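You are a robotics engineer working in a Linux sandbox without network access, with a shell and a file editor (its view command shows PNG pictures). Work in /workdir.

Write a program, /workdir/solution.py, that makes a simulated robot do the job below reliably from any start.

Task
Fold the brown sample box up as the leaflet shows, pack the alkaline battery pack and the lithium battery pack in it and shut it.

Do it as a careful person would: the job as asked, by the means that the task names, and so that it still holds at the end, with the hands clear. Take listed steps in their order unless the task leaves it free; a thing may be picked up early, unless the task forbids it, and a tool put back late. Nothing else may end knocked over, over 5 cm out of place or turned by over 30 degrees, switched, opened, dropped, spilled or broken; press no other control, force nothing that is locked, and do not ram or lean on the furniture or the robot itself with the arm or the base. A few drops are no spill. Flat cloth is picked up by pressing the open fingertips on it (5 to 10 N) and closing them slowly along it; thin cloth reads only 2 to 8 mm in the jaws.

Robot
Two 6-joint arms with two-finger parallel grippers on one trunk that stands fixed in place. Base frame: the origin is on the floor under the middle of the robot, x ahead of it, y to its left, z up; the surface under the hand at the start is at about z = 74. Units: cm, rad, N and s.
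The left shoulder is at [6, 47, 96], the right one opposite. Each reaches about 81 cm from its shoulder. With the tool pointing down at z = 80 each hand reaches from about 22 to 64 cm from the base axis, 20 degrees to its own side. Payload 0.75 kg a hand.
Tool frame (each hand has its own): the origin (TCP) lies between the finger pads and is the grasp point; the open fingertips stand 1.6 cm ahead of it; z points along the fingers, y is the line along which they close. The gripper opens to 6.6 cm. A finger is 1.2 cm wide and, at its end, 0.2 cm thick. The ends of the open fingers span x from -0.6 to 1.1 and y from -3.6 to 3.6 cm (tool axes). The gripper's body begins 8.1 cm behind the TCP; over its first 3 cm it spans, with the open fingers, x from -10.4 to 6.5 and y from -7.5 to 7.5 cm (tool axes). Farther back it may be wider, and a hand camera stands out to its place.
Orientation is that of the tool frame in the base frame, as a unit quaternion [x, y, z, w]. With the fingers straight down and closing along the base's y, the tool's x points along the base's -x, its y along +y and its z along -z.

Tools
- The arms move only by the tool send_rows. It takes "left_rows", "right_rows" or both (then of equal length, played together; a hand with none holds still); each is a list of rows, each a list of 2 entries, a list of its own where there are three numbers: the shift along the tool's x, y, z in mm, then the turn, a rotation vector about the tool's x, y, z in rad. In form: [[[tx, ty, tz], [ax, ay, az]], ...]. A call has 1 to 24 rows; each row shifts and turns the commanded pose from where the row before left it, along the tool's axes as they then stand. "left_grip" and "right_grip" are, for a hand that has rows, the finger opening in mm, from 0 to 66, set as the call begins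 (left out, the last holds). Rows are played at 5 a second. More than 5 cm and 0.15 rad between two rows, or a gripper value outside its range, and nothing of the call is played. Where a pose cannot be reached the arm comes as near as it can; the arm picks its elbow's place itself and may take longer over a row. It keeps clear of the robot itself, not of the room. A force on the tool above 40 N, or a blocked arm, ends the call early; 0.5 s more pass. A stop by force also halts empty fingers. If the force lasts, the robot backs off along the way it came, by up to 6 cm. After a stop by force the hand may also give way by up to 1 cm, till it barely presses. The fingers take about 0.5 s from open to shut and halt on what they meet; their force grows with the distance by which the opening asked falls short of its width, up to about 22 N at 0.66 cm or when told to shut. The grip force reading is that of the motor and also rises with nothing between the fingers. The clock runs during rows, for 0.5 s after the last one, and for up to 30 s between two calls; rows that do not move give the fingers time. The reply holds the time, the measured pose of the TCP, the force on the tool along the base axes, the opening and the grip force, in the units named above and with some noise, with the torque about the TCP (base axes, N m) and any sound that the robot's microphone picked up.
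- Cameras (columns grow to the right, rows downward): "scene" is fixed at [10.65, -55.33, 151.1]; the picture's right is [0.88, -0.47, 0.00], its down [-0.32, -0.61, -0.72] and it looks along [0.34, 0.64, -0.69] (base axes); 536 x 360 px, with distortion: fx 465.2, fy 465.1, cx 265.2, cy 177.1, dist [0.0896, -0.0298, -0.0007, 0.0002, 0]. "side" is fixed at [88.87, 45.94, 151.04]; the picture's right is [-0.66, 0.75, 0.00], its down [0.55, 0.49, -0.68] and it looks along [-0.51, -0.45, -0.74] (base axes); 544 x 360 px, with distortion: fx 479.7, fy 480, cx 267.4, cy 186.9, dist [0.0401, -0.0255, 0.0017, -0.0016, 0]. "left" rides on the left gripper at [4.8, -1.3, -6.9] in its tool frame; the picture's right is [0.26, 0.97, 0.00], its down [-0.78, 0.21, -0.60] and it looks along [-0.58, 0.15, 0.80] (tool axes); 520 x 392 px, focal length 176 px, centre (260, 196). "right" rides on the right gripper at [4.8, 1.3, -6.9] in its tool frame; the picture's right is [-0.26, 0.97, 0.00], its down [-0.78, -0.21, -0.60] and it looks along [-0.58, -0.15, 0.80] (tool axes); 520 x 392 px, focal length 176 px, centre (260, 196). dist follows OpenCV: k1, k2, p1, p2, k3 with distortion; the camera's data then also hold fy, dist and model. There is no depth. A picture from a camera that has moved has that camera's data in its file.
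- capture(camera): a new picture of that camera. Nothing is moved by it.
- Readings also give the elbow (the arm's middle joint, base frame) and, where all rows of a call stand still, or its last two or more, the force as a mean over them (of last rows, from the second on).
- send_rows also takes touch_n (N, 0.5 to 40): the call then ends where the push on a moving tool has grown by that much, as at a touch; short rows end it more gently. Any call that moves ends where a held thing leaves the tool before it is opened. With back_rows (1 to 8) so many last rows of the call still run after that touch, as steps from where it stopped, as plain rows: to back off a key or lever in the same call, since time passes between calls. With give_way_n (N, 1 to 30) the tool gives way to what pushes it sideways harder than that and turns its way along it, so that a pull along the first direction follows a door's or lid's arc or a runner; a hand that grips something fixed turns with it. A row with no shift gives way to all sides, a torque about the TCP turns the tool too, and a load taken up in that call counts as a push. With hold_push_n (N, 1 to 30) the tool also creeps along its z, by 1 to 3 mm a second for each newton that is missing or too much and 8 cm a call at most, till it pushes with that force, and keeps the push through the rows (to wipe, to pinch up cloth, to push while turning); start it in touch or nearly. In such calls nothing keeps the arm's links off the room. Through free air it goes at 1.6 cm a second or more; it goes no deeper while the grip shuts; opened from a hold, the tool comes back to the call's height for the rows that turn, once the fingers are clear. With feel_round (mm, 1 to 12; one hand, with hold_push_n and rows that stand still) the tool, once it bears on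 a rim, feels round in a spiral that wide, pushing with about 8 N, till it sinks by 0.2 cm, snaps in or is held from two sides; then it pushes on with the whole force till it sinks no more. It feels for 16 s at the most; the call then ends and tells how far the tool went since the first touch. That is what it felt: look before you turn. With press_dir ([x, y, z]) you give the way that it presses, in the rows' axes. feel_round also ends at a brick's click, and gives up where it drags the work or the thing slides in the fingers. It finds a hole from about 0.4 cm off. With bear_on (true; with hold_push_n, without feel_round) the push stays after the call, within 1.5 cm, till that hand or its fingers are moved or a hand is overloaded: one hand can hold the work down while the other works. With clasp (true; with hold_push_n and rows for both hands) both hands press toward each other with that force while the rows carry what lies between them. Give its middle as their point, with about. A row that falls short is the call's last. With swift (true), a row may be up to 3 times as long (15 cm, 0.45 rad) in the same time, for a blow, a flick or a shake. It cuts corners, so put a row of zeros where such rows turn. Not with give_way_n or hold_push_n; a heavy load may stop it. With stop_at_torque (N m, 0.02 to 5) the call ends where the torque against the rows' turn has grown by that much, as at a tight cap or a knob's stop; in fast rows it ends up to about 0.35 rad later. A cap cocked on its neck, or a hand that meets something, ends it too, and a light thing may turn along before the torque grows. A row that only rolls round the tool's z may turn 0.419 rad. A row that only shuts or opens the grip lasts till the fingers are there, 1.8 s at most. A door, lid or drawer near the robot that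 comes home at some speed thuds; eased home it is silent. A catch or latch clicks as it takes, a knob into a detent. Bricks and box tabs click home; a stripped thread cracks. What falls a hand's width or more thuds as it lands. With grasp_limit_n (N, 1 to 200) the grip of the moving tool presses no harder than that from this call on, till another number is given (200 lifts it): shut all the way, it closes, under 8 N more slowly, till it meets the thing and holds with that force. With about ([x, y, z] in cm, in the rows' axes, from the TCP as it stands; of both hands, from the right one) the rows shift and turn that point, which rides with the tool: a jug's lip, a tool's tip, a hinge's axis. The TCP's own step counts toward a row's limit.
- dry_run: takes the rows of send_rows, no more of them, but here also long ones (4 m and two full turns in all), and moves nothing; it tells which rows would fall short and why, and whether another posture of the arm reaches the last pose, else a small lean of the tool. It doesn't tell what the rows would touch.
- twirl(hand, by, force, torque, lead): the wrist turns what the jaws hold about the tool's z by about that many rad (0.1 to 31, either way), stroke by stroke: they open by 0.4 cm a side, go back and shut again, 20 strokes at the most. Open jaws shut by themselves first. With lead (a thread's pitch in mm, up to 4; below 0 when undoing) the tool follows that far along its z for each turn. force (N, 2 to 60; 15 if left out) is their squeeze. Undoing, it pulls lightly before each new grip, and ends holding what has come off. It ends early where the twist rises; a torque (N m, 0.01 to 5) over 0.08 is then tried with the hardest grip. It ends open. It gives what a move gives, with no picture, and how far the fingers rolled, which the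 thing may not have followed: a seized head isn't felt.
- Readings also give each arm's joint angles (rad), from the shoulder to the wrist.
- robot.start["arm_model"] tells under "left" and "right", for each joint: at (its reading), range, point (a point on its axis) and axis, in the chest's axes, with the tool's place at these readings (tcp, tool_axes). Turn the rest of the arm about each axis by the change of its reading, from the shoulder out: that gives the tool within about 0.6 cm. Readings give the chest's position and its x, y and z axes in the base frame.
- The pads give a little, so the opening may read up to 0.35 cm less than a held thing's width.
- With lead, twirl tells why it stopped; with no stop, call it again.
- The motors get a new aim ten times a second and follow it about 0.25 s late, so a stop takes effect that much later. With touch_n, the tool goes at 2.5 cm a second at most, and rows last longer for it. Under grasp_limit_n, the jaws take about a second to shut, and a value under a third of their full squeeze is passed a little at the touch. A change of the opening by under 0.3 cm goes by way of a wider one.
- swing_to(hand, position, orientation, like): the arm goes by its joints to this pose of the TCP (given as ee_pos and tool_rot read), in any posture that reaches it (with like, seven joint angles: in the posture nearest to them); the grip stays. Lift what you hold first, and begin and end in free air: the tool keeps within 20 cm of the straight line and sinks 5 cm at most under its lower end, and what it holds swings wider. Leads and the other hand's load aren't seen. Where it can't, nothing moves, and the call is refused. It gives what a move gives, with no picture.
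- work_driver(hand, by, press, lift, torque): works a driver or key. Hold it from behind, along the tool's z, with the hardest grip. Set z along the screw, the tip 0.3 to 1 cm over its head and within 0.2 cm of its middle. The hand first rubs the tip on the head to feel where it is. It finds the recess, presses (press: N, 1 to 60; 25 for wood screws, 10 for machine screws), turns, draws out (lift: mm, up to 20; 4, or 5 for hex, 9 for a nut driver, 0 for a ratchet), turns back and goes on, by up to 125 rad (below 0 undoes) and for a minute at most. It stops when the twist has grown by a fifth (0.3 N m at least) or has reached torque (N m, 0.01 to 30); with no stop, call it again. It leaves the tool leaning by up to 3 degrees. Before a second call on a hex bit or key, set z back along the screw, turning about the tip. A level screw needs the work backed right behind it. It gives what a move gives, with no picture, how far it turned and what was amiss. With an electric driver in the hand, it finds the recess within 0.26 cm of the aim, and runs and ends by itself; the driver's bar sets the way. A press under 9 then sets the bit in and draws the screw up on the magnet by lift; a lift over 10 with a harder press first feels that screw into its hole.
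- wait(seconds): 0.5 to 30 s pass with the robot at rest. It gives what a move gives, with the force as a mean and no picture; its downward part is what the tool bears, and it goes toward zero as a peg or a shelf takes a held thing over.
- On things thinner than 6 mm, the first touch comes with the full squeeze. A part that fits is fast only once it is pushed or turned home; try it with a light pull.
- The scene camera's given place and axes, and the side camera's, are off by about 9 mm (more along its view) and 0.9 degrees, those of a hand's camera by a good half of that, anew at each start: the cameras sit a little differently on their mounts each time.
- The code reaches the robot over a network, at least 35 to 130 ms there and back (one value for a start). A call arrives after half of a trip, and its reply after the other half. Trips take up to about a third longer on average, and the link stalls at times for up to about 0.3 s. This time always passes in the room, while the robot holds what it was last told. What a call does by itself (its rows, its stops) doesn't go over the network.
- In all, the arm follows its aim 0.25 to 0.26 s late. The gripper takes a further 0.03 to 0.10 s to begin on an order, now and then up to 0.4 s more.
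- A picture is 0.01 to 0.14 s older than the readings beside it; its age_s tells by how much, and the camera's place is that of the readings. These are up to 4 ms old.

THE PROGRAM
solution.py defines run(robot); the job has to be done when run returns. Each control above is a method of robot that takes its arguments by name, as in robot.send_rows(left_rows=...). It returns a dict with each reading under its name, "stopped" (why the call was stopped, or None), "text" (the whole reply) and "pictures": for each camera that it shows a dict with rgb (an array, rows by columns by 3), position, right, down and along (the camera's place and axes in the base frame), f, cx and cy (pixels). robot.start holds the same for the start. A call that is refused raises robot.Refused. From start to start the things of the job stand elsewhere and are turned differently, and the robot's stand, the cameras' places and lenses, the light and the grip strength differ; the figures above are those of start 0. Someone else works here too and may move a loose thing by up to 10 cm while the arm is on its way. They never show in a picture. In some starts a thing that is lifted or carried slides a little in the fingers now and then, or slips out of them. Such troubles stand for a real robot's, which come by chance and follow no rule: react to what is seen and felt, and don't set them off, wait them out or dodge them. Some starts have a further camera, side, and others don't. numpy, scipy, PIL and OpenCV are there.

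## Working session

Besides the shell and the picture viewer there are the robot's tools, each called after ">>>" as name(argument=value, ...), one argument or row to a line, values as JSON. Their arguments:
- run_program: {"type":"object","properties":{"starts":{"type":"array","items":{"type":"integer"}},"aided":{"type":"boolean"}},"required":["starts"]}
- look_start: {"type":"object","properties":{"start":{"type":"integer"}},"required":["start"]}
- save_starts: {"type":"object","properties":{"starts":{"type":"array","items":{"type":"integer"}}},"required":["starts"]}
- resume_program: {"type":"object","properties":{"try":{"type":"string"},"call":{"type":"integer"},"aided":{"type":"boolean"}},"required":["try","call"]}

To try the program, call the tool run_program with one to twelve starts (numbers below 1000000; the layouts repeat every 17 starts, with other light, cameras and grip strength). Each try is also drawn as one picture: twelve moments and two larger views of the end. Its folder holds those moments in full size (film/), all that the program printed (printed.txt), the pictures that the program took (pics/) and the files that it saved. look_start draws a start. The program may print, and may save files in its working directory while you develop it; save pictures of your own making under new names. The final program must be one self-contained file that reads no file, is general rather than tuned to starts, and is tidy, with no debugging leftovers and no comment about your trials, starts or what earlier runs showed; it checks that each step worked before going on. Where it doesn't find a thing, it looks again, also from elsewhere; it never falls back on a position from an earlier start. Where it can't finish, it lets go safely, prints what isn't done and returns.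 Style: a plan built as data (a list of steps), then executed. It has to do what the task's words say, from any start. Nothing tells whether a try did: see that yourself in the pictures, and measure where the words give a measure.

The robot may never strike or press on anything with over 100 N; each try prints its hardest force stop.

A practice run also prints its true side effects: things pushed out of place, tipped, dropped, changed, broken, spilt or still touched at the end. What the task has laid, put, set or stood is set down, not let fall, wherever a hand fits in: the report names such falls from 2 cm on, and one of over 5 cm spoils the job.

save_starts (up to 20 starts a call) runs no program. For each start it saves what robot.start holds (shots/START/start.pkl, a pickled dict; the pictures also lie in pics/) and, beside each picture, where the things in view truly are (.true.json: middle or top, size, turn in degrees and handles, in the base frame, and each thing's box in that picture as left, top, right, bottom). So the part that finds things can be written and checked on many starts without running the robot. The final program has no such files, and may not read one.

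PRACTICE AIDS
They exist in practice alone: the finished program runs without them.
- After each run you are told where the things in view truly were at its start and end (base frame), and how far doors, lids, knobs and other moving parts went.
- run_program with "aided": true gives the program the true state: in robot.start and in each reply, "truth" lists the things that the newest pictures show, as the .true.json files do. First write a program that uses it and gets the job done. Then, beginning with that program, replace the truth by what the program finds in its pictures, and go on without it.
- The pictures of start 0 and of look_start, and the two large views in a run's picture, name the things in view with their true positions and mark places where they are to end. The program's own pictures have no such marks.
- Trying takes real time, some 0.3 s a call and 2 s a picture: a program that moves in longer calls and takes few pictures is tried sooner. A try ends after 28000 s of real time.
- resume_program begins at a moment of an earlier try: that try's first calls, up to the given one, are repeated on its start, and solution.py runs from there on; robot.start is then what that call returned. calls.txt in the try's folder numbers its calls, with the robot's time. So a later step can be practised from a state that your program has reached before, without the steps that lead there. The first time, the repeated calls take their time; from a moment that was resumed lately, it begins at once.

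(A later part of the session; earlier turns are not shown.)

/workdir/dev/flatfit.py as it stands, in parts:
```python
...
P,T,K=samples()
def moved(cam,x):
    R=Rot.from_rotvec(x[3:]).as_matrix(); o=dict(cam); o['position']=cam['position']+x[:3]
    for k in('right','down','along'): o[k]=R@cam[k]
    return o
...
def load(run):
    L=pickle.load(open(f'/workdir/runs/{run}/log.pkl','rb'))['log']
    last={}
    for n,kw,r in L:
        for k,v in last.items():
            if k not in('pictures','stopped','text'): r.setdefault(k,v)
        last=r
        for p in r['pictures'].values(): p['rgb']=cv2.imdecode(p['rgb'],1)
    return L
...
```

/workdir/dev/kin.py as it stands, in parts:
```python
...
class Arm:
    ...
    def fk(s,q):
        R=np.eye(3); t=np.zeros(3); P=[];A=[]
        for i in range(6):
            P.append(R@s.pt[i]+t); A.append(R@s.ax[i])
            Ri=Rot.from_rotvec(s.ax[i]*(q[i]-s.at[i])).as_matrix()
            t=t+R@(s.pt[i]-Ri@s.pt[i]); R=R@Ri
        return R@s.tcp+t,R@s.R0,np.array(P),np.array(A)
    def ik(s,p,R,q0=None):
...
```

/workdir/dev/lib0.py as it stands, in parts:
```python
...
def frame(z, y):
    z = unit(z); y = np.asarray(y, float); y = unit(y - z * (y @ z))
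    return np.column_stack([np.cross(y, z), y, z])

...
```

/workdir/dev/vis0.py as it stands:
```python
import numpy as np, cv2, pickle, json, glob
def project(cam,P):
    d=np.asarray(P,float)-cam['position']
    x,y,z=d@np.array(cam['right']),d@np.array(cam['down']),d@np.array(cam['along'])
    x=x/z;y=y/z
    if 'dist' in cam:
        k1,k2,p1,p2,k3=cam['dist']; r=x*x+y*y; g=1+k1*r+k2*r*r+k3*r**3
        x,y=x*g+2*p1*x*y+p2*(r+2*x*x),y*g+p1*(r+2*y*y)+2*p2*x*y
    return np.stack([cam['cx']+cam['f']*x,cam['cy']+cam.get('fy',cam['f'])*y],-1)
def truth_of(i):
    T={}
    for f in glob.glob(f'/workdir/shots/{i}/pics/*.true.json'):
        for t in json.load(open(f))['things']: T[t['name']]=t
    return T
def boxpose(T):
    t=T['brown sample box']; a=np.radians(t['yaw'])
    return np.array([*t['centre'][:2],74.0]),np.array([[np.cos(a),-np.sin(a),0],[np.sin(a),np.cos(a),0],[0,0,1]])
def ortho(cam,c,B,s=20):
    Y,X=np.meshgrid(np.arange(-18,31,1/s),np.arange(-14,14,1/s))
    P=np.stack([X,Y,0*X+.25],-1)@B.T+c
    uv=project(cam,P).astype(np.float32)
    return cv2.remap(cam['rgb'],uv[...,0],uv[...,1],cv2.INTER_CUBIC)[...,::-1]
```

```bash
cd /workdir/dev; cat > an6.py <<'E'
from flatfit import *
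from kin import Arm
from scipy.optimize import least_squares
K=[0,1,3,4,5,6]
for run in ['004_start6','004_start14','004_start2']:
  d=pickle.load(open(f'../runs/{run}/log.pkl','rb')); L=d['log']; N=d['notes']
  for h in('left','right'):
    a=Arm(L[0][2]['arm_model'][h]); E=[];T=[]
    p0=np.array(L[0][2][h+'_ee_pos']);R0=Rot.from_quat(L[0][2][h+'_tool_rot']).as_matrix()
    Rn=np.diag([-1,1,-1.])
    for i in sorted(N):
        if h+'_rows' not in L[i][1]: continue
        r=L[i][2]; qm=np.array(r[h+'_joint angles'])[K]; p,R=N[i][h]
        D=Rn@R0.T
        qc,e=a.ik(p0+D@(p-p0),D@R,qm); p,R,P,A=a.fk(qm)
        J=np.vstack([np.cross(A,p-P).T/100,A.T]); T.append(J.T@np.r_[r[h+'_ft_force'],r[h+'_ft_torque']]);E.append(qm-qc)
    E=np.array(E);T=np.array(T)
    print(run,h,'K',np.array([np.polyfit(E[:,j],T[:,j],1)[0] for j in range(6)]),'zero',np.degrees([np.polyfit(T[:,j],E[:,j],1)[1] for j in range(6)]))
    print('     corr',np.array([np.corrcoef(E[:,j],T[:,j])[0,1] for j in range(6)]),'lo',np.degrees(np.percentile(E,10,axis=0)),'hi',np.degrees(np.percentile(E,90,axis=0)))
E
python3 an6.py
```

```text
004_start6 left K [  61.62   49.5   297.88   -9.28 -141.42   -2.33] zero [-0.1   0.17  0.02 -0.96  0.37  0.62]
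     corr [ 0.25  0.69  0.85 -0.23 -0.53 -0.31] lo [-0.29 -0.52 -0.4  -1.34  0.04  0.31] hi [ 0.11  1.99  0.63 -0.69  0.78  1.11]
004_start6 right K [ 16.67  38.37 212.04 -26.28 -58.38  -2.54] zero [ 0.01  0.   -0.37 -0.23  1.07  0.39]
     corr [ 0.08  0.55  0.83 -0.46 -0.22 -0.51] lo [-0.22 -0.9  -0.92 -0.59  0.68 -0.  ] hi [0.24 1.5  0.21 0.11 1.47 0.82]
004_start14 left K [  66.96   36.38  260.7    -4.14 -138.45   -2.25] zero [-0.07  0.18 -0.02 -0.89  0.53  0.6 ]
     corr [ 0.22  0.56  0.9  -0.2  -0.56 -0.34] lo [-0.2  -0.56 -0.57 -1.33  0.06  0.13] hi [ 0.18  2.04  0.68 -0.37  1.07  1.17]
004_start14 right K [  -2.86   23.8   317.32   -1.68 -103.56   -0.59] zero [ 0.03  0.27 -0.04 -0.11  0.71  0.2 ]
     corr [-0.01  0.34  0.95 -0.02 -0.25 -0.09] lo [-0.2  -0.73 -0.53 -0.47  0.48 -0.27] hi [0.21 1.7  0.64 0.24 1.06 0.69]
004_start2 left K [  86.64   10.95  264.6     3.11 -149.88   -4.01] zero [-0.02  0.36  0.1  -0.25  0.57  0.27]
     corr [ 0.22  0.17  0.77  0.07 -0.43 -0.5 ] lo [-0.14 -0.76 -0.28 -0.51  0.06  0.01] hi [ 0.15  1.96  0.9  -0.07  1.04  0.59]
004_start2 right K [-26.83  34.88 276.49  -8.    79.45   0.08] zero [-0.   -0.06  0.   -0.    0.45  0.01]
     corr [-0.12  0.58  0.94 -0.12  0.27  0.02] lo [-0.3  -0.8  -0.55 -0.39  0.15 -0.51] hi [0.19 1.48 0.63 0.45 0.93 0.62]
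```

```bash
cd /workdir/dev; cat > a_geom.py <<'E'
"""Fold the sample box, pack both battery packs in it and shut it.

Lengths are in cm, hinge angles in degrees. The box frame has its origin on the
table under the middle of the box's floor, y toward the lid and z up.
"""
import cv2
import numpy as np
from scipy.ndimage import gaussian_filter, map_coordinates
from scipy.spatial.transform import Rotation

HANDS = ("left", "right")
TABLE_Z = 74.0
EX, EY, EZ = np.eye(3)


class Failed(Exception):
    """A step could not be done."""


# ---------------------------------------------------------------- geometry

def unit(v):
    v = np.asarray(v, float)
    return v / np.linalg.norm(v)


def skew(v):
    return np.array([[0, -v[2], v[1]], [v[2], 0, -v[0]], [-v[1], v[0], 0]])


def turn(rotvec):
    """Rotation matrix of a rotation vector."""
    k = skew(rotvec)
    a = np.linalg.norm(rotvec)
    if a < 1e-9:
        return np.eye(3) + k
    return np.eye(3) + np.sin(a) / a * k + (1 - np.cos(a)) / a ** 2 * k @ k


def rotvec_of(rot):
    return Rotation.from_matrix(rot).as_rotvec()


def pose(position=(0, 0, 0), rot=np.eye(3)):
    t = np.eye(4)
    t[:3, :3], t[:3, 3] = rot, position
    return t


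def inverse(t):
    return pose(-t[:3, :3].T @ t[:3, 3], t[:3, :3].T)


def apply(t, points):
    return np.asarray(points, float) @ t[:3, :3].T + t[:3, 3]


def about(point, rotvec):
    """The turn by rotvec about an axis through point."""
    rot = turn(rotvec)
    return pose(point - rot @ point, rot)


def nudge(six):
    return pose(six[:3], turn(six[3:]))


def gap(a, b):
    """Shift and turn that lead from pose a to pose b, along the outer axes."""
    return np.r_[b[:3, 3] - a[:3, 3], rotvec_of(b[:3, :3] @ a[:3, :3].T)]


def blend(a, b, share):
    d = gap(a, b) * share
    return pose(a[:3, 3] + d[:3], turn(d[3:]) @ a[:3, :3])


def sind(degrees):
    return np.sin(np.radians(degrees))


def cosd(degrees):
    return np.cos(np.radians(degrees))


# ---------------------------------------------------------------- the blank

CARD = 0.25
SIDE_X, END_Y, EAR_Y, WALL = 8.15, 7.65, 7.38, 3.7
TOP_Y, INNER_Y, LID_Y, FLAP_Y, WING_X = -11.35, -12.05, 11.35, 25.6, 7.8


def both_halves(half):
    return half + [(-x, y) for x, y in reversed(half)]


def blank_panels():
    """name -> (parent, point on the hinge, hinge axis, outline when flat)."""
    panels = {
        "floor": (None, (0, 0), EX, both_halves([(SIDE_X, -END_Y), (SIDE_X, END_Y)])),
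        "front": ("floor", (0, -END_Y), -EX, both_halves([(8.28, TOP_Y), (8.28, -END_Y)])),
        "top": ("front", (0, TOP_Y), -EX, both_halves([(7.88, INNER_Y), (7.93, TOP_Y)])),
        "inner": ("top", (0, INNER_Y), -EX, both_halves(
            [(2.75, -15.42), (2.9, -15.7), (6.1, -15.7), (6.25, -15.42), (7.63, -15.42), (7.88, INNER_Y)])),
        "back": ("floor", (0, END_Y), EX, both_halves([(8.25, END_Y), (8.25, LID_Y)])),
        "lid": ("back", (0, LID_Y), EX, both_halves([(WING_X, LID_Y), (WING_X, FLAP_Y)])),
        "flap": ("lid", (0, FLAP_Y), EX, both_halves([(7.33, FLAP_Y), (6.1, 28.5)])),
    }
    ear = [(8.47, EAR_Y), (11.73, EAR_Y), (11.73, 9.95), (10.72, 11.85), (8.47, 11.85)]
    wing = [(WING_X, 12.05), (8.4, 12.15), (9.2, 12.7), (10.1, 13.75), (10.7, 15.0),
            (10.7, 23.85), (WING_X, 25.0)]
    for s in (1, -1):
        side = [(SIDE_X, -EAR_Y), (11.9, -EAR_Y), (11.9, EAR_Y), (SIDE_X, EAR_Y)]
        panels["side", s] = ("floor", (s * SIDE_X, 0), -s * EY, [(s * x, y) for x, y in side])
        panels["wing", s] = ("lid", (s * WING_X, 0), -s * EY, [(s * x, y) for x, y in wing])
        for e in (1, -1):
            panels["ear", s, e] = (("side", s), (0, e * EAR_Y), e * EX, [(s * x, e * y) for x, y in ear])
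    return panels


PANELS = blank_panels()
NAMES = list(PANELS)
HINGES = NAMES[1:]
SLOTS = [[(s * x, y) for x, y in ((2.68, -7.13), (6.33, -7.13), (6.33, -6.65), (2.68, -6.65))] for s in (1, -1)]


def hinge_point(name):
    return np.array([*PANELS[name][1], CARD / 2])


def panel_poses(angles):
    """Where each panel is carried from its flat place, in the box frame."""
    poses = {"floor": np.eye(4)}
    for name in HINGES:
        parent, _, axis, _ = PANELS[name]
        poses[name] = poses[parent] @ about(hinge_point(name), np.radians(angles.get(name, 0)) * axis)
    return poses


def lineage(name):
    """The hinges between the floor and this panel."""
    return [] if name == "floor" else lineage(PANELS[name][0]) + [name]


E
cat > b_arm.py <<'E'
# ---------------------------------------------------------------- the arms

JOINTS = [0, 1, 3, 4, 5, 6]
TIP_X, TIP_Z, TIP_HALF = 0.39, 1.6, 0.5


class Chain:
    """Kinematics of one arm, as its motors read."""

    def __init__(self, start, hand):
        model = start["arm_model"][hand]
        chest = pose(start["chest position"], Rotation.from_matrix(np.transpose(start["chest axes"])).as_matrix())
        self.at = np.array(model["at"])[JOINTS]
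        self.low, self.high = np.array(model["range"])[JOINTS].T
        self.points = apply(chest, np.array(model["point"])[JOINTS])
        self.axes = np.array([unit(a) for a in np.array(model["axis"])[JOINTS]]) @ chest[:3, :3].T
        self.tool = chest @ pose(model["tcp"], Rotation.from_matrix(np.transpose(model["tool_axes"])).as_matrix())

    def links(self, q):
        """The tool's pose, and each joint's place and axis."""
        t, points, axes = np.eye(4), [], []
        for point, axis, angle in zip(self.points, self.axes, q - self.at):
            points.append(apply(t, point))
            axes.append(t[:3, :3] @ axis)
            t = t @ about(point, axis * angle)
        return t @ self.tool, np.array(points), np.array(axes)

    def forward(self, q):
        return self.links(q)[0]

    def weight_levers(self, q):
        """How hard the arm's own weight bears on each joint; about 1 at the shoulder at full reach."""
        tool, points, axes = self.links(q)
        middles = (points[1] + points[2]) / 2, (points[2] + points[4]) / 2, (points[4] + tool[:3, 3]) / 2
        levers = np.zeros(6)
        for middle, last in zip(middles, (1, 2, 5)):
            levers[:last + 1] += (np.cross(middle - points, -EZ) * axes).sum(1)[:last + 1] / 120
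        return levers

    def solve(self, target, q):
        """Joint angles near q for a tool pose, and by how much they miss it."""
        scale = np.array([1, 1, 1, 20, 20, 20])
        for _ in range(60):
            tool, points, axes = self.links(q)
            miss = gap(tool, target) * scale
            if np.linalg.norm(miss) < 0.005:
                break
            jac = np.hstack([np.cross(axes, tool[:3, 3] - points), 20 * axes]).T
            step = np.linalg.solve(jac.T @ jac + 0.5 * np.eye(6), jac.T @ miss)
            q = np.clip(q + step * min(1, 0.3 / np.abs(step).max()), self.low + 0.06, self.high - 0.06)
        return q, np.linalg.norm(miss)


E
cat > c_world.py <<'E'
# ---------------------------------------------------------------- what the robot knows

def hand_camera_mount(hand):
    s = 1 if hand == "right" else -1
    right, along = unit([-0.2567 * s, 0.9665, 0]), unit([-0.5772, -0.1534 * s, 0.8021])
    down = unit(np.cross(along, right))
    return pose([4.75, 1.3 * s, -6.93], np.column_stack([np.cross(down, along), down, along]))


class View:
    """One picture, with its lens and the arm's readings when it was taken."""

    def __init__(self, camera, picture, joints, widths):
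        self.camera, self.lens, self.joints, self.widths = camera, picture, joints, widths
        self.rgb = picture["rgb"].astype(np.float32)
        self.size = np.array(self.rgb.shape[1::-1])
        self.grey = gaussian_filter(self.rgb.mean(2), 0.7)
        self.warmth = gaussian_filter(self.rgb[..., 0] - self.rgb[..., 2], 0.7)

    def pixels(self, points):
        """Pixels of points that are given in the camera's frame."""
        lens = self.lens
        depth = np.maximum(points[..., 2], 0.3)
        x, y = points[..., 0] / depth, points[..., 1] / depth
        if "dist" in lens:
            k1, k2, p1, p2, k3 = lens["dist"]
            r = np.minimum(x * x + y * y, 1.5)
            g = 1 + r * (k1 + r * (k2 + r * k3))
            x, y = x * g + 2 * p1 * x * y + p2 * (r + 2 * x * x), y * g + p1 * (r + 2 * y * y) + 2 * p2 * x * y
        return np.stack([lens["cx"] + lens["f"] * x, lens["cy"] + lens.get("fy", lens["f"]) * y], -1)

    def inside(self, pixels, margin=3):
        return ((pixels > margin) & (pixels < self.size - 1 - margin)).all(-1)


def sample(image, pixels):
    return map_coordinates(image, [pixels[..., 1], pixels[..., 0]], order=1, mode="nearest")


class World:
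    """A Kalman filter over the arms' and cameras' errors, the box's pose and its hinges."""

    def __init__(self, start):
        self.chains = {hand: Chain(start, hand) for hand in HANDS}
        self.fixed = {name: pose(p["position"], Rotation.from_matrix(
            np.column_stack([p["right"], p["down"], p["along"]])).as_matrix())
            for name, p in start["pictures"].items() if name not in HANDS}
        spreads = {"box": [5, 5, 0.15, 0.001, 0.001, 0.3], "hinges": [0.2] * len(HINGES),
                   "jitter": [0.05] * 3 + [0.002] * 3}
        for hand in HANDS:
            spreads[hand, "offsets"] = [0.025, 0.02, 0.02, 0.05, 0.04, 0.05]
            spreads[hand, "sag"] = [1e-4, 0.015, 0.015, 0.02, 0.02, 1e-4]
            spreads[hand] = [0.4, 0.4, 0.6] + [0.007] * 3
        for name in self.fixed:
            spreads[name] = [0.7, 0.7, 1.2] + [0.012] * 3
        ends = np.cumsum([len(s) for s in spreads.values()])
        self.index = {key: np.arange(end - len(s), end) for (key, s), end in zip(spreads.items(), ends)}
        self.spreads = spreads
        self.x = np.zeros(ends[-1])
        self.cov = np.diag(np.concatenate(list(spreads.values())) ** 2)

    def reset(self, index, values, spreads):
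        self.x[index] = values
        self.cov[index, :] = self.cov[:, index] = 0
        self.cov[index, index] = np.square(spreads)

    def place_box(self, x, y, yaw, shift=3.0, twist=0.15):
        self.reset(self.index["box"][[0, 1, 5]], [x, y, yaw], [shift, shift, twist])

    def box_may_have_moved(self, shift, twist):
        index = self.index["box"][[0, 1, 5]]
        self.cov[index, index] += np.square([shift, shift, twist])

    def expect(self, name, angle, spread):
        self.reset(self.index["hinges"][[HINGES.index(name)]], [angle], [spread])

    def part(self, key, x=None):
        return (self.x if x is None else x)[self.index[key]]

    def angles(self, x=None):
        return dict(zip(HINGES, self.part("hinges", x)))

    def box(self, x=None):
        b = self.part("box", x)
        return pose(b[:3] + TABLE_Z * EZ, turn([b[3], b[4], 0]) @ turn(b[5] * EZ))

    def joint_errors(self, hand, q, x=None):
        return self.part((hand, "offsets"), x) + self.part((hand, "sag"), x) * self.chains[hand].weight_levers(q)

    def tool(self, hand, q, x=None):
        """Where the tool truly is at these readings."""
        return self.chains[hand].forward(q + self.joint_errors(hand, q, x))

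    def readings_for(self, hand, target, q):
        """The readings, near q, at which the tool truly is at target, and the miss."""
        errors = self.joint_errors(hand, q)
        true, miss = self.chains[hand].solve(target, q + errors)
        return true - self.joint_errors(hand, true - errors), miss

    def mount(self, hand, x=None):
        return hand_camera_mount(hand) @ nudge(self.part(hand, x))

    def camera(self, view, x=None):
        name = view.camera
        if name in HANDS:
            t = self.tool(name, view.joints[name], x) @ self.mount(name, x)
        else:
            t = self.fixed[name] @ nudge(self.part(name, x))
        return t @ nudge(self.part("jitter", x))

    def step(self, x, jac, residuals, weights):
        """One Gauss-Newton step from x, with the filter's state as the prior."""
        info = jac.T @ (jac * weights[:, None])
        cov = np.linalg.solve(np.eye(len(x)) + self.cov @ info, self.cov)
        return self.x + cov @ (info @ (x - self.x) - jac.T @ (weights * residuals)), (cov + cov.T) / 2


def finger_edges(width):
    """Points on the fingers' outline as the hand camera sees it, their tangents, and a point within."""
    points, tangents, within = [], [], []
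    for s in (1, -1):
        near = np.array([TIP_X + TIP_HALF, s * (width / 2 - 0.04), TIP_Z])
        far = near - 2 * TIP_HALF * EX
        up_near, up_far = np.array([0.189, s * 0.477, -1]), np.array([-0.332, s * 0.084, -1])
        for a, b in ((0.8 * near + 0.2 * far, 0.2 * near + 0.8 * far), (near + 0.3 * up_near, near + 2.2 * up_near),
                     (far + 0.3 * up_far, far + 2.8 * up_far)):
            points += list(np.linspace(a, b, 10))
            tangents += [b - a] * 10
            within += [(near + far + up_near + up_far) / 2] * 10
    return np.array(points), np.array(tangents), np.array(within)


def edge_normals(view, to_camera, points, tangents, outward):
    """Pixels of edge points, and the edges' normals in the picture."""
    pixels = view.pixels(apply(to_camera, points))
    along = view.pixels(apply(to_camera, points + 0.02 * tangents)) - pixels
    normals = along[:, ::-1] * [1, -1] / (np.linalg.norm(along, axis=1)[:, None] + 1e-9)
    out = view.pixels(apply(to_camera, points + 0.02 * outward)) - pixels
    return pixels, normals * np.where((out * normals).sum(1) < 0, -1, 1)[:, None]


def calibrate_mount(world, view):
    """Find how a hand camera sits on its gripper from the open fingers in its picture."""
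    hand = view.camera
    points, tangents, within = finger_edges(view.widths[hand])
    light = gaussian_filter(view.rgb.max(2), 0.6)
    shade = np.log(light + 25)
    to_camera = inverse(hand_camera_mount(hand))
    _, normals = edge_normals(view, to_camera, points, tangents, points - within)
    sideways = np.arange(-1.6, 1.6, 0.08)
    shifts = np.stack(np.meshgrid(sideways, sideways, np.arange(-2, 2.1, 0.25)), -1).reshape(-1, 3)
    pixels = view.pixels(apply(to_camera, points) - shifts[:, None])
    contrast = sample(shade, pixels + 2.5 * normals) - sample(shade, pixels - 2.5 * normals)
    x = world.x.copy()
    x[world.index[hand][:3]] = shifts[np.minimum(contrast, 0.5).mean(1).argmax()]
    for reach in (6, 4, 3, 2, 2):
        pixels, normals = edge_normals(view, inverse(world.mount(hand, x)), points, tangents, points - within)
        offsets = np.arange(-reach, reach + 0.01, 0.1)
        line = pixels[:, None] + normals[:, None] * offsets[:, None]
        rise = sample(light, line + normals[:, None]) - sample(light, line - normals[:, None])
        miss = -offsets[rise.argmax(1)]
        jac = np.zeros((len(points), len(x)))
        for i in world.index[hand]:
            moved = view.pixels(apply(inverse(world.mount(hand, x + 1e-4 * (np.arange(len(x)) == i))), points))
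            jac[:, i] = ((moved - pixels) * normals).sum(1) / 1e-4
        found = rise.max(1) > 10
        x, cov = world.step(x, jac, miss, found / (1 + (3 * miss / reach) ** 2) / 0.7 ** 2)
    if np.mean(found & (np.abs(miss) < 0.8)) < 0.7:
        return False
    world.x, world.cov = x, cov
    return True


E
cat > d_fit.py <<'E'
# ---------------------------------------------------------------- seeing the box

GRID = 20


def flat_labels():
    """A map of the flat blank: which panel lies at each place, or -1."""
    labels = np.full((50 * GRID, 28 * GRID), -1, np.int32)
    for i, outline in [(i, PANELS[n][3]) for i, n in enumerate(NAMES)] + [(-1, slot) for slot in SLOTS]:
        corners = np.round(((np.array(outline) + [14, 18]) * GRID - 0.5) * 16).astype(np.int32)
        cv2.fillPoly(labels, [corners], i, shift=4)
    return labels


LABELS = flat_labels()


def label_at(points):
    cells = np.clip(np.nan_to_num((points[..., :2] + [14, 18]) * GRID), 0, [28 * GRID - 1, 50 * GRID - 1]).astype(int)
    return LABELS[cells[..., 1], cells[..., 0]]


def blank_edges():
    """Points along all panels' edges: place, tangent, outward way, panel, and the panel joined there or -1."""
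    rows = []
    for i, name in enumerate(NAMES):
        for outline in [PANELS[name][3]] + (SLOTS if name == "floor" else []):
            corners = np.c_[np.array(outline, float), np.zeros(len(outline))]
            for a, b in zip(corners, np.roll(corners, -1, 0)):
                count = int(np.linalg.norm(b - a) / 0.4)
                for share in (np.arange(count) + 0.5) / max(count, 1) if count > 1 else ():
                    point, tangent = a + share * (b - a), unit(b - a)
                    out = np.cross(tangent, EZ)
                    out = -out if label_at(point + 0.1 * out) == i else out
                    rows.append((point, tangent, out, i, label_at(point + 0.1 * out)))
    return [np.array(column) for column in zip(*rows)]


EDGE_POINTS, EDGE_TANGENTS, EDGE_OUT, EDGE_PANEL, EDGE_JOINED = blank_edges()
CARRIED_BY = np.array([[hinge in lineage(name) for hinge in HINGES] for name in NAMES])


def first_hit(poses, eye, points):
    """For rays from the eye through points: the first panel hit (or -1), and how far along (1 at the point)."""
    panel, share = np.full(len(points), -1), np.full(len(points), np.inf)
    for i, name in enumerate(NAMES):
        back = inverse(poses[name])
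        origin, rays = apply(back, eye), (points - eye) @ back[:3, :3].T
        face = CARD if origin[2] > CARD / 2 else 0
        t = (face - origin[2]) / np.where(np.abs(rays[:, 2]) < 1e-9, 1e-9, rays[:, 2])
        hit = (t > 0) & (t < share) & (label_at(origin + t[:, None] * rays) == i)
        panel[hit], share[hit] = i, t[hit]
    return panel, share


def gripper_hulls(width):
    """Convex pieces that cover a gripper, in its tool frame: two fingers, the body and its bracket."""
    def slab(xs, ys, z):
        return [(x, y, z) for x in xs for y in ys]
    fingers = [slab((-0.15, 0.9), (s * width / 2, s * (width / 2 + 0.2)), TIP_Z)
               + slab((-2.3, 2.1), (s * width / 2, s * (width / 2 + 2.8)), -4.0)
               + slab((-2.3, 2.1), (s * width / 2, s * (width / 2 + 2.8)), -8.1) for s in (1, -1)]
    body = slab((-4, 4), (-7.5, 7.5), -8.1) + slab((-4, 4), (-7.5, 7.5), -11) + slab((-4, 4), (-3, 3), -22)
    bracket = slab((-10.4, -4), (-2.5, 2.5), -7.5) + slab((-10.4, -4), (-2.5, 2.5), -13)
    return [np.array(piece) for piece in fingers + [body, bracket]]


def robot_mask(world, view, margin=4):
    """The part of a picture that the grippers and forearms may cover."""
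    mask = np.zeros(view.grey.shape, np.uint8)
    to_camera = inverse(world.camera(view))
    cube = np.array([(x, y, z) for x in (-1, 1) for y in (-1, 1) for z in (-1, 1)])
    for hand in HANDS:
        hulls = gripper_hulls(view.widths[hand])
        if hand == view.camera:
            pieces = [apply(inverse(world.mount(hand)), hull) for hull in hulls[:2]]
        else:
            tool = to_camera @ world.tool(hand, view.joints[hand])
            joints = apply(to_camera, world.chains[hand].links(view.joints[hand])[1])
            pieces = [apply(tool, hull) for hull in hulls]
            pieces += [np.vstack([joints[a] + 3.5 * cube, joints[b] + 3.5 * cube]) for a, b in ((1, 2), (2, 4))]
        for piece in pieces:
            dense = np.concatenate([(piece[:, None] * t + piece * (1 - t)).reshape(-1, 3) for t in (0, 0.15, 0.3, 0.5)])
            dense = dense[dense[:, 2] > 1]
            if len(dense):
                outline = cv2.convexHull(np.clip(view.pixels(dense), -3000, 3000).round().astype(np.int32))
                cv2.fillConvexPoly(mask, outline, 1)
    return cv2.dilate(mask, np.ones((2 * margin + 1,) * 2))


class Edges:
    """The box's edges that a view should show in a given state."""

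    def __init__(self, world, view, x, mask, only=None):
        self.view, self.mask = view, mask
        self.to_camera = inverse(world.camera(view, x)) @ world.box(x)
        self.poses = poses = panel_poses(world.angles(x))
        eye = inverse(self.to_camera)[:3, 3]
        stack = np.array([poses[name] for name in NAMES])
        height = ((eye - stack[:, :3, 3]) * stack[:, :3, 2]).sum(1) - CARD / 2
        keep = EDGE_JOINED < EDGE_PANEL
        if only is not None:
            keep &= CARRIED_BY[EDGE_PANEL, HINGES.index(only)] & (EDGE_JOINED != NAMES.index(PANELS[only][0]))
        panel, joined = EDGE_PANEL[keep], EDGE_JOINED[keep]
        rots = stack[panel, :3, :3]
        flat = EDGE_POINTS[keep] + CARD * (height[panel] > 0)[:, None] * EZ
        points, tangents, out = (np.einsum("nij,nj->ni", rots, v) for v in (flat, EDGE_TANGENTS[keep], EDGE_OUT[keep]))
        points += stack[panel, :3, 3]
        pixels, normals = edge_normals(view, self.to_camera, points, tangents, out)
        distance = np.linalg.norm(points - eye, axis=1)
        depth = apply(self.to_camera, points)[:, 2]
        across = np.cross(tangents, (points - eye) / distance[:, None])
        across *= np.sign((across * out).sum(1))[:, None] / (np.linalg.norm(across, axis=1)[:, None] + 1e-9)
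        beyond, beyond_at = first_hit(poses, eye, points + 0.2 * across)
        front_at = first_hit(poses, eye, points - 0.05 * across)[1]
        seen = (depth > 3) & view.inside(pixels) & (sample(mask, pixels) == 0)
        seen &= (np.minimum(front_at, beyond_at) > 1 - 0.6 / distance)
        bend = (rots[:, :, 2] * stack[joined, :3, 2]).sum(1)
        crease = (joined >= 0) & (bend > cosd(12)) & (height[panel] > 0)
        kind = np.where(crease, CREASE, np.where(beyond < 0, OUTLINE, SEAM))
        self.points, self.pixels, self.normals, self.panel, self.kind, self.depth = (
            a[seen] for a in (points, pixels, normals, panel, kind, depth))

    def strength(self, offsets):
        """How well the picture shows each edge at these offsets along its normal; 1 is barely."""
        view, normals = self.view, self.normals[:, None]
        line = self.pixels[:, None] + normals * offsets[:, None]
        step = np.abs(sample(view.grey, line - normals) - sample(view.grey, line + normals))
        brown = sample(view.warmth, line - 2.5 * normals) > 0.33 * (sample(view.grey, line - 2.5 * normals) + 10)
        outline = (sample(view.warmth, line - normals) - sample(view.warmth, line + normals)) * brown
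        wide = np.clip(0.3 * view.lens["f"] / self.depth, 1.5, 6)[:, None, None] * normals
        valley = np.minimum(sample(view.grey, line - wide), sample(view.grey, line + wide)) - sample(view.grey, line)
        kind = self.kind[:, None]
        strength = np.where(kind == OUTLINE, outline / 9, np.where(kind == CREASE, valley / 3, step / 5))
        return strength * view.inside(line) * (sample(self.mask, line) == 0)

    def jacobian(self, world, x):
        """How each edge moves along its normal with the state."""
        view, jac = self.view, np.zeros((len(self.points), len(x)))
        in_camera = apply(self.to_camera, self.points)
        pull = np.stack([((view.pixels(in_camera + 1e-3 * e) - self.pixels) * self.normals).sum(1) / 1e-3
                         for e in np.eye(3)], 1) @ self.to_camera[:3, :3]
        wrench = np.c_[pull, np.cross(self.points, pull)]
        keys = ["box", "jitter", view.camera] + [(view.camera, k) for k in ("offsets", "sag") if view.camera in HANDS]
        back = inverse(self.to_camera)
        for i in np.concatenate([world.index[key] for key in keys]):
            y = x + 1e-5 * (np.arange(len(x)) == i)
            moved = back @ inverse(world.camera(view, y)) @ world.box(y)
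            jac[:, i] = wrench @ np.r_[moved[:3, 3], moved[2, 1], moved[0, 2], moved[1, 0]] / 1e-5
        for k, name in enumerate(HINGES):
            t = self.poses[name]
            axis = t[:3, :3] @ PANELS[name][2]
            twist = np.r_[np.cross(apply(t, hinge_point(name)), axis), axis] * np.pi / 180
            jac[:, world.index["hinges"][k]] = wrench @ twist * CARRIED_BY[self.panel, k]
        return jac


OUTLINE, CREASE, SEAM = range(3)


def fit_box(world, view, x=None):
    """Fit the model to a picture. Gives the state, its covariance and the share of the edges that were found."""
    world.reset(world.index["jitter"], 0, world.spreads["jitter"])
    mask = robot_mask(world, view)
    x = world.x.copy() if x is None else x
    cov, share = world.cov, 0.0
    for limit in (30, 24, 16, 10, 6, 4, 3, 2.5):
        edges = Edges(world, view, x, mask)
        if len(edges.points) < 25:
            return x, cov, 0.0
        jac = edges.jacobian(world, x)
        doubt = np.sqrt(np.einsum("ni,ij,nj->n", jac, world.cov, jac))
        reach = np.clip(2.5 * doubt, 2.5, limit)
        offsets = np.arange(-limit, limit + 0.01, 0.25)
        strength = np.minimum(edges.strength(offsets), np.inf if limit < 8 else 4)
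        strength = strength * (np.abs(offsets) <= reach[:, None]) * (1 - 0.4 * (offsets / reach[:, None]) ** 2 * (limit > 4))
        miss = -offsets[strength.argmax(1)]
        found = (strength.max(1) > 1) & (np.abs(miss) < reach - 0.2) & ((edges.kind == OUTLINE) | (reach < 8))
        spread = np.hypot(1.2, 0.15 * view.lens["f"] / edges.depth) * np.where(edges.kind == OUTLINE, 1, 1.5)
        residuals = miss
        for _ in range(3):
            weights = found / spread ** 2 / (1 + (residuals / np.maximum(reach / 4, 0.8)) ** 2)
            new, cov = world.step(x, jac, miss, weights)
            residuals = miss + jac @ (new - x)
        x = new
        sure = edges.kind == OUTLINE
        share = (found & (np.abs(residuals) < 1.5))[sure].sum() / max(sure.sum(), 20)
    return x, cov, share


E
cat > devlib.py <<'E'
import pickle, sys, glob, os, numpy as np, cv2
np.set_printoptions(precision=2,suppress=True,linewidth=200)
D='/workdir/dev/'
def source(files): return ''.join(open(D+f).read() for f in files)
def parts(): return sorted(os.path.basename(f) for f in glob.glob(D+'[a-z]_*.py'))
exec(compile(source(parts()),'sol','exec'))
def load(run):
    f=glob.glob(f'/workdir/runs/{run}*/log.pkl')[0]; d=pickle.load(open(f,'rb')); L=d['log']; last={}
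    for n,kw,r in L:
        for k,v in last.items():
            if k not in('pictures','stopped','text'): r.setdefault(k,v)
        last=r
        for p in r['pictures'].values(): p['rgb']=cv2.imdecode(p['rgb'],1)
    return L,d['notes']
def view_of(r,cam):
    return View(cam,r['pictures'][cam],{h:np.array(r[h+'_joint angles'])[JOINTS] for h in HANDS},{h:r[h+'_gripper_width'] for h in HANDS})
def overlay(w,v,x=None,S=2,mask=True):
    x=w.x if x is None else x
    im=cv2.resize(v.lens['rgb'][...,::-1],None,fx=S,fy=S,interpolation=cv2.INTER_CUBIC); im=(255*(im/255.)**.8).astype(np.uint8)
    m=robot_mask(w,v); e=Edges(w,v,x,m)
    for p,k in zip(e.pixels,e.kind): cv2.circle(im,tuple((((p+.5)*S-.5)*4).round().astype(int)),5,[(255,0,0),(0,160,0),(0,0,255)][k],-1,shift=2)
    if mask: cv2.drawContours(im,cv2.findContours(cv2.resize(m,None,fx=S,fy=S),cv2.RETR_LIST,cv2.CHAIN_APPROX_SIMPLE)[0],-1,(0,255,255),1)
    return im
def sheet(ims,cols,name='a'):
    H=max(i.shape[0] for i in ims);W=max(i.shape[1] for i in ims); out=np.zeros((H*-(-len(ims)//cols),W*cols,3),np.uint8)
    for k,i in enumerate(ims): out[k//cols*H:k//cols*H+i.shape[0],k%cols*W:k%cols*W+i.shape[1]]=i
    cv2.imwrite(f'/workdir/v/{name}.png',out)
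E
cat > t1.py <<'E'
from devlib import *
import time
ims=[]
for run in ['004_start6','004_start14','004_start2']:
    L,N=load(run); w=World(L[0][2]); t=[t for t in L[0][2]['truth'] if t['name']=='brown sample box'][0]
    w.place_box(*t['centre'][:2],np.radians(t['yaw']))
    for h in HANDS: print(calibrate_mount(w,view_of(L[0][2],h)),w.part(h)[:3])
    for i,(n,kw,r) in enumerate(L):
        for cam in r['pictures']:
            v=view_of(r,cam); t0=time.time(); x,cov,sh=fit_box(w,v)
            tipb=lambda x:apply(inverse(w.box(x))@w.camera(v,x)@inverse(w.mount(cam,x)),[.39,0,1.6])
            if i<8 or i>44 and i<56 or i>84: print(i,cam,round(sh,2),'tip change',tipb(x)-tipb(w.x) if cam in HANDS else '',w.part('box',x)[:3],np.degrees(w.part('box',x)[5]).round(1),round(time.time()-t0,1))
            if sh>.6:w.x,w.cov=x,cov
            if run=='004_start6' and i in(0,46,48): ims.append(overlay(w,v,S=1))
    for h in HANDS: print(h,np.degrees(w.part((h,'offsets'))),np.degrees(w.part((h,'sag'))),w.part(h)[:3],np.degrees(w.part(h)[3:]))
    print(t['centre'],t['yaw'])
sheet(ims,3)
E
python3 t1.py
```

```text
True [-0.66  0.18 -0.13]
True [-0.01 -0.05 -0.98]
0 scene 0.97 tip change  [44.21 -3.66 -0.01] -176.2 0.6
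0 right 0.98 tip change [-0.52  0.53 -0.22] [45.28 -3.14  0.  ] -176.6 0.6
0 left 0.99 tip change [-1.87  1.47  0.27] [44.47 -2.48 -0.  ] -175.9 0.4
0 side 0.9 tip change  [44.44 -2.45 -0.01] -175.8 0.4
1 left 1.0 tip change [-0.01  0.04  0.06] [44.4  -2.41 -0.01] -175.8 0.4
2 right 0.99 tip change [ 0.03 -0.01 -0.01] [44.41 -2.4  -0.01] -175.8 0.4
5 right 0.95 tip change [-0.23  0.03  0.21] [44.45 -2.16 -0.06] -175.8 0.4
7 right 1.0 tip change [-0.19  0.08  0.17] [44.5  -2.4  -0.01] -175.7 0.3
46 right 1.0 tip change [-0.05  0.    0.07] [44.14 -2.46  0.07] -175.8 0.6
48 right 1.0 tip change [-0.01  0.03 -0.02] [44.14 -2.47  0.07] -175.8 0.5
51 left 0.92 tip change [-0.83 -0.51  0.01] [43.95 -2.31  0.04] -175.6 0.7
53 left 0.95 tip change [-0.12 -0.16 -0.28] [43.95 -2.31 -0.01] -175.6 0.5
55 left 0.98 tip change [ 0.09  0.12 -0.04] [44.09 -2.41 -0.  ] -175.8 0.5
85 left 0.99 tip change [-0.02 -0.04 -0.04] [43.98 -2.32 -0.04] -175.7 0.5
88 left 0.95 tip change [-0.02 -0.09 -0.04] [43.99 -2.33 -0.03] -175.7 0.5
90 left 0.96 tip change [-0.01 -0.06 -0.02] [44.   -2.34 -0.02] -175.7 0.5
left [-0.12 -0.5  -0.04  0.37 -1.65 -2.56] [ 0.    0.53  0.2   0.25  0.29 -0.  ] [-0.75  0.21 -0.12] [ 0.18  0.35 -0.12]
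right [ 1.61 -0.41 -0.14 -4.44 -2.17  1.92] [-0.    0.66  0.14  0.55 -0.31  0.  ] [-0.05 -0.02 -0.99] [ 0.08  0.15 -0.09]
[43.4, -2.2, 74.1] -176.0
True [-0.45 -0.21  0.05]
True [-0.48  0.32  0.09]
0 scene 0.92 tip change  [44.14 -5.14  0.01] -162.2 0.5
0 right 0.96 tip change [-0.01 -1.46 -0.06] [44.17 -5.35  0.02] -162.3 0.6
0 left 0.91 tip change [ 0.27 -0.5   0.32] [44.28 -5.56  0.02] -162.2 0.5
0 side 0.91 tip change  [44.21 -5.75 -0.01] -162.4 0.4
1 left 0.94 tip change [-0.03 -0.   -0.01] [44.19 -5.75 -0.01] -162.4 0.3
2 right 0.95 tip change [ 0.03  0.01 -0.01] [44.22 -5.71 -0.01] -162.4 0.4
5 right 0.93 tip change [-0.08  0.35  0.27] [44.31 -5.6  -0.07] -162.4 0.4
7 right 0.98 tip change [ 0.    0.06 -0.04] [44.3  -5.61 -0.09] -162.4 0.3
46 right 0.99 tip change [ 0.04  0.05 -0.04] [44.23 -5.72 -0.09] -162.3 0.3
48 right 0.98 tip change [-0.03  0.01  0.05] [44.24 -5.72 -0.09] -162.3 0.5
51 left 0.96 tip change [-0.75 -0.21  0.03] [44.11 -5.61 -0.11] -162.2 0.6
53 left 0.98 tip change [ 0.06 -0.11 -0.21] [44.19 -5.69 -0.13] -162.3 0.5
55 left 0.96 tip change [ 0.08 -0.09 -0.04] [44.21 -5.71 -0.15] -162.3 0.4
85 left 0.94 tip change [ 0.05 -0.05 -0.  ] [44.2  -5.76 -0.11] -162.2 0.4
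88 left 0.96 tip change [-0.05 -0.03  0.03] [44.22 -5.77 -0.12] -162.3 0.4
90 left 0.97 tip change [-0.03 -0.03  0.03] [44.24 -5.79 -0.12] -162.3 0.5
left [-0.93  0.42 -0.36  1.21  0.82 -3.88] [ 0.   -0.44  0.18  0.33  0.61 -0.  ] [-0.46 -0.22  0.03] [-0.18  0.03 -0.06]
right [-0.31 -0.21  0.35  1.67 -1.71 -1.88] [ 0.    0.19 -0.72  0.31  0.04  0.  ] [-0.54  0.35  0.09] [0.39 0.24 0.85]
[43.9, -6.1, 74.1] -163.0
True [-0.01 -0.   -1.03]
True [-0.3  -0.56 -0.22]
0 scene 0.93 tip change  [ 43.45 -13.19  -0.02] 177.9 0.4
0 right 0.97 tip change [ 0.42  1.06 -0.28] [ 44.68 -12.18   0.01] 177.6 0.5
0 left 0.98 tip change [-1.1   0.69  0.03] [ 44.13 -11.41  -0.02] 177.9 0.4
0 side 0.94 tip change  [ 44.02 -11.35  -0.03] 177.8 0.4
1 left 0.96 tip change [-0.    0.1   0.18] [ 43.93 -11.2   -0.04] 177.9 0.4
2 right 0.97 tip change [ 0.06 -0.   -0.06] [ 43.98 -11.17  -0.04] 177.9 0.4
5 right 0.83 tip change [-1.12  0.11  0.72] [ 43.66 -10.91  -0.03] 177.7 0.4
7 right 0.98 tip change [-0.24  0.13  0.17] [ 43.59 -11.26  -0.05] 177.8 0.3
46 right 0.99 tip change [-0.01  0.05  0.  ] [ 43.09 -11.49  -0.04] 177.7 0.4
48 right 0.99 tip change [-0.02  0.05 -0.04] [ 43.08 -11.5   -0.05] 177.7 0.4
51 left 0.97 tip change [-0.54 -0.72 -0.04] [ 43.27 -11.69  -0.1 ] 177.4 0.6
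53 left 0.96 tip change [-0.04 -0.26 -0.19] [ 43.37 -11.8   -0.14] 177.2 0.5
55 left 0.99 tip change [-0.15  0.03  0.02] [ 43.33 -11.77  -0.12] 177.3 0.4
85 left 0.99 tip change [ 0.04 -0.01  0.  ] [ 43.28 -11.74  -0.1 ] 177.4 0.4
88 left 0.97 tip change [-0.04 -0.05  0.12] [ 43.3  -11.76  -0.1 ] 177.3 0.4
90 left 0.97 tip change [ 0.02 -0.03  0.05] [ 43.3  -11.77  -0.1 ] 177.3 0.5
left [-0.13  0.68 -0.89 -0.19  0.35  4.21] [ 0.   -0.26  0.13  0.03  0.73  0.  ] [-0.08  0.03 -1.04] [ 0.25  0.46 -0.12]
right [-0.43 -0.82  0.6   0.54 -1.16  0.22] [-0.    0.75 -0.37  0.6  -0.36 -0.  ] [-0.27 -0.59 -0.23] [-0.34 -0.33 -0.41]
[42.9, -11.7, 74.1] 178.0
```

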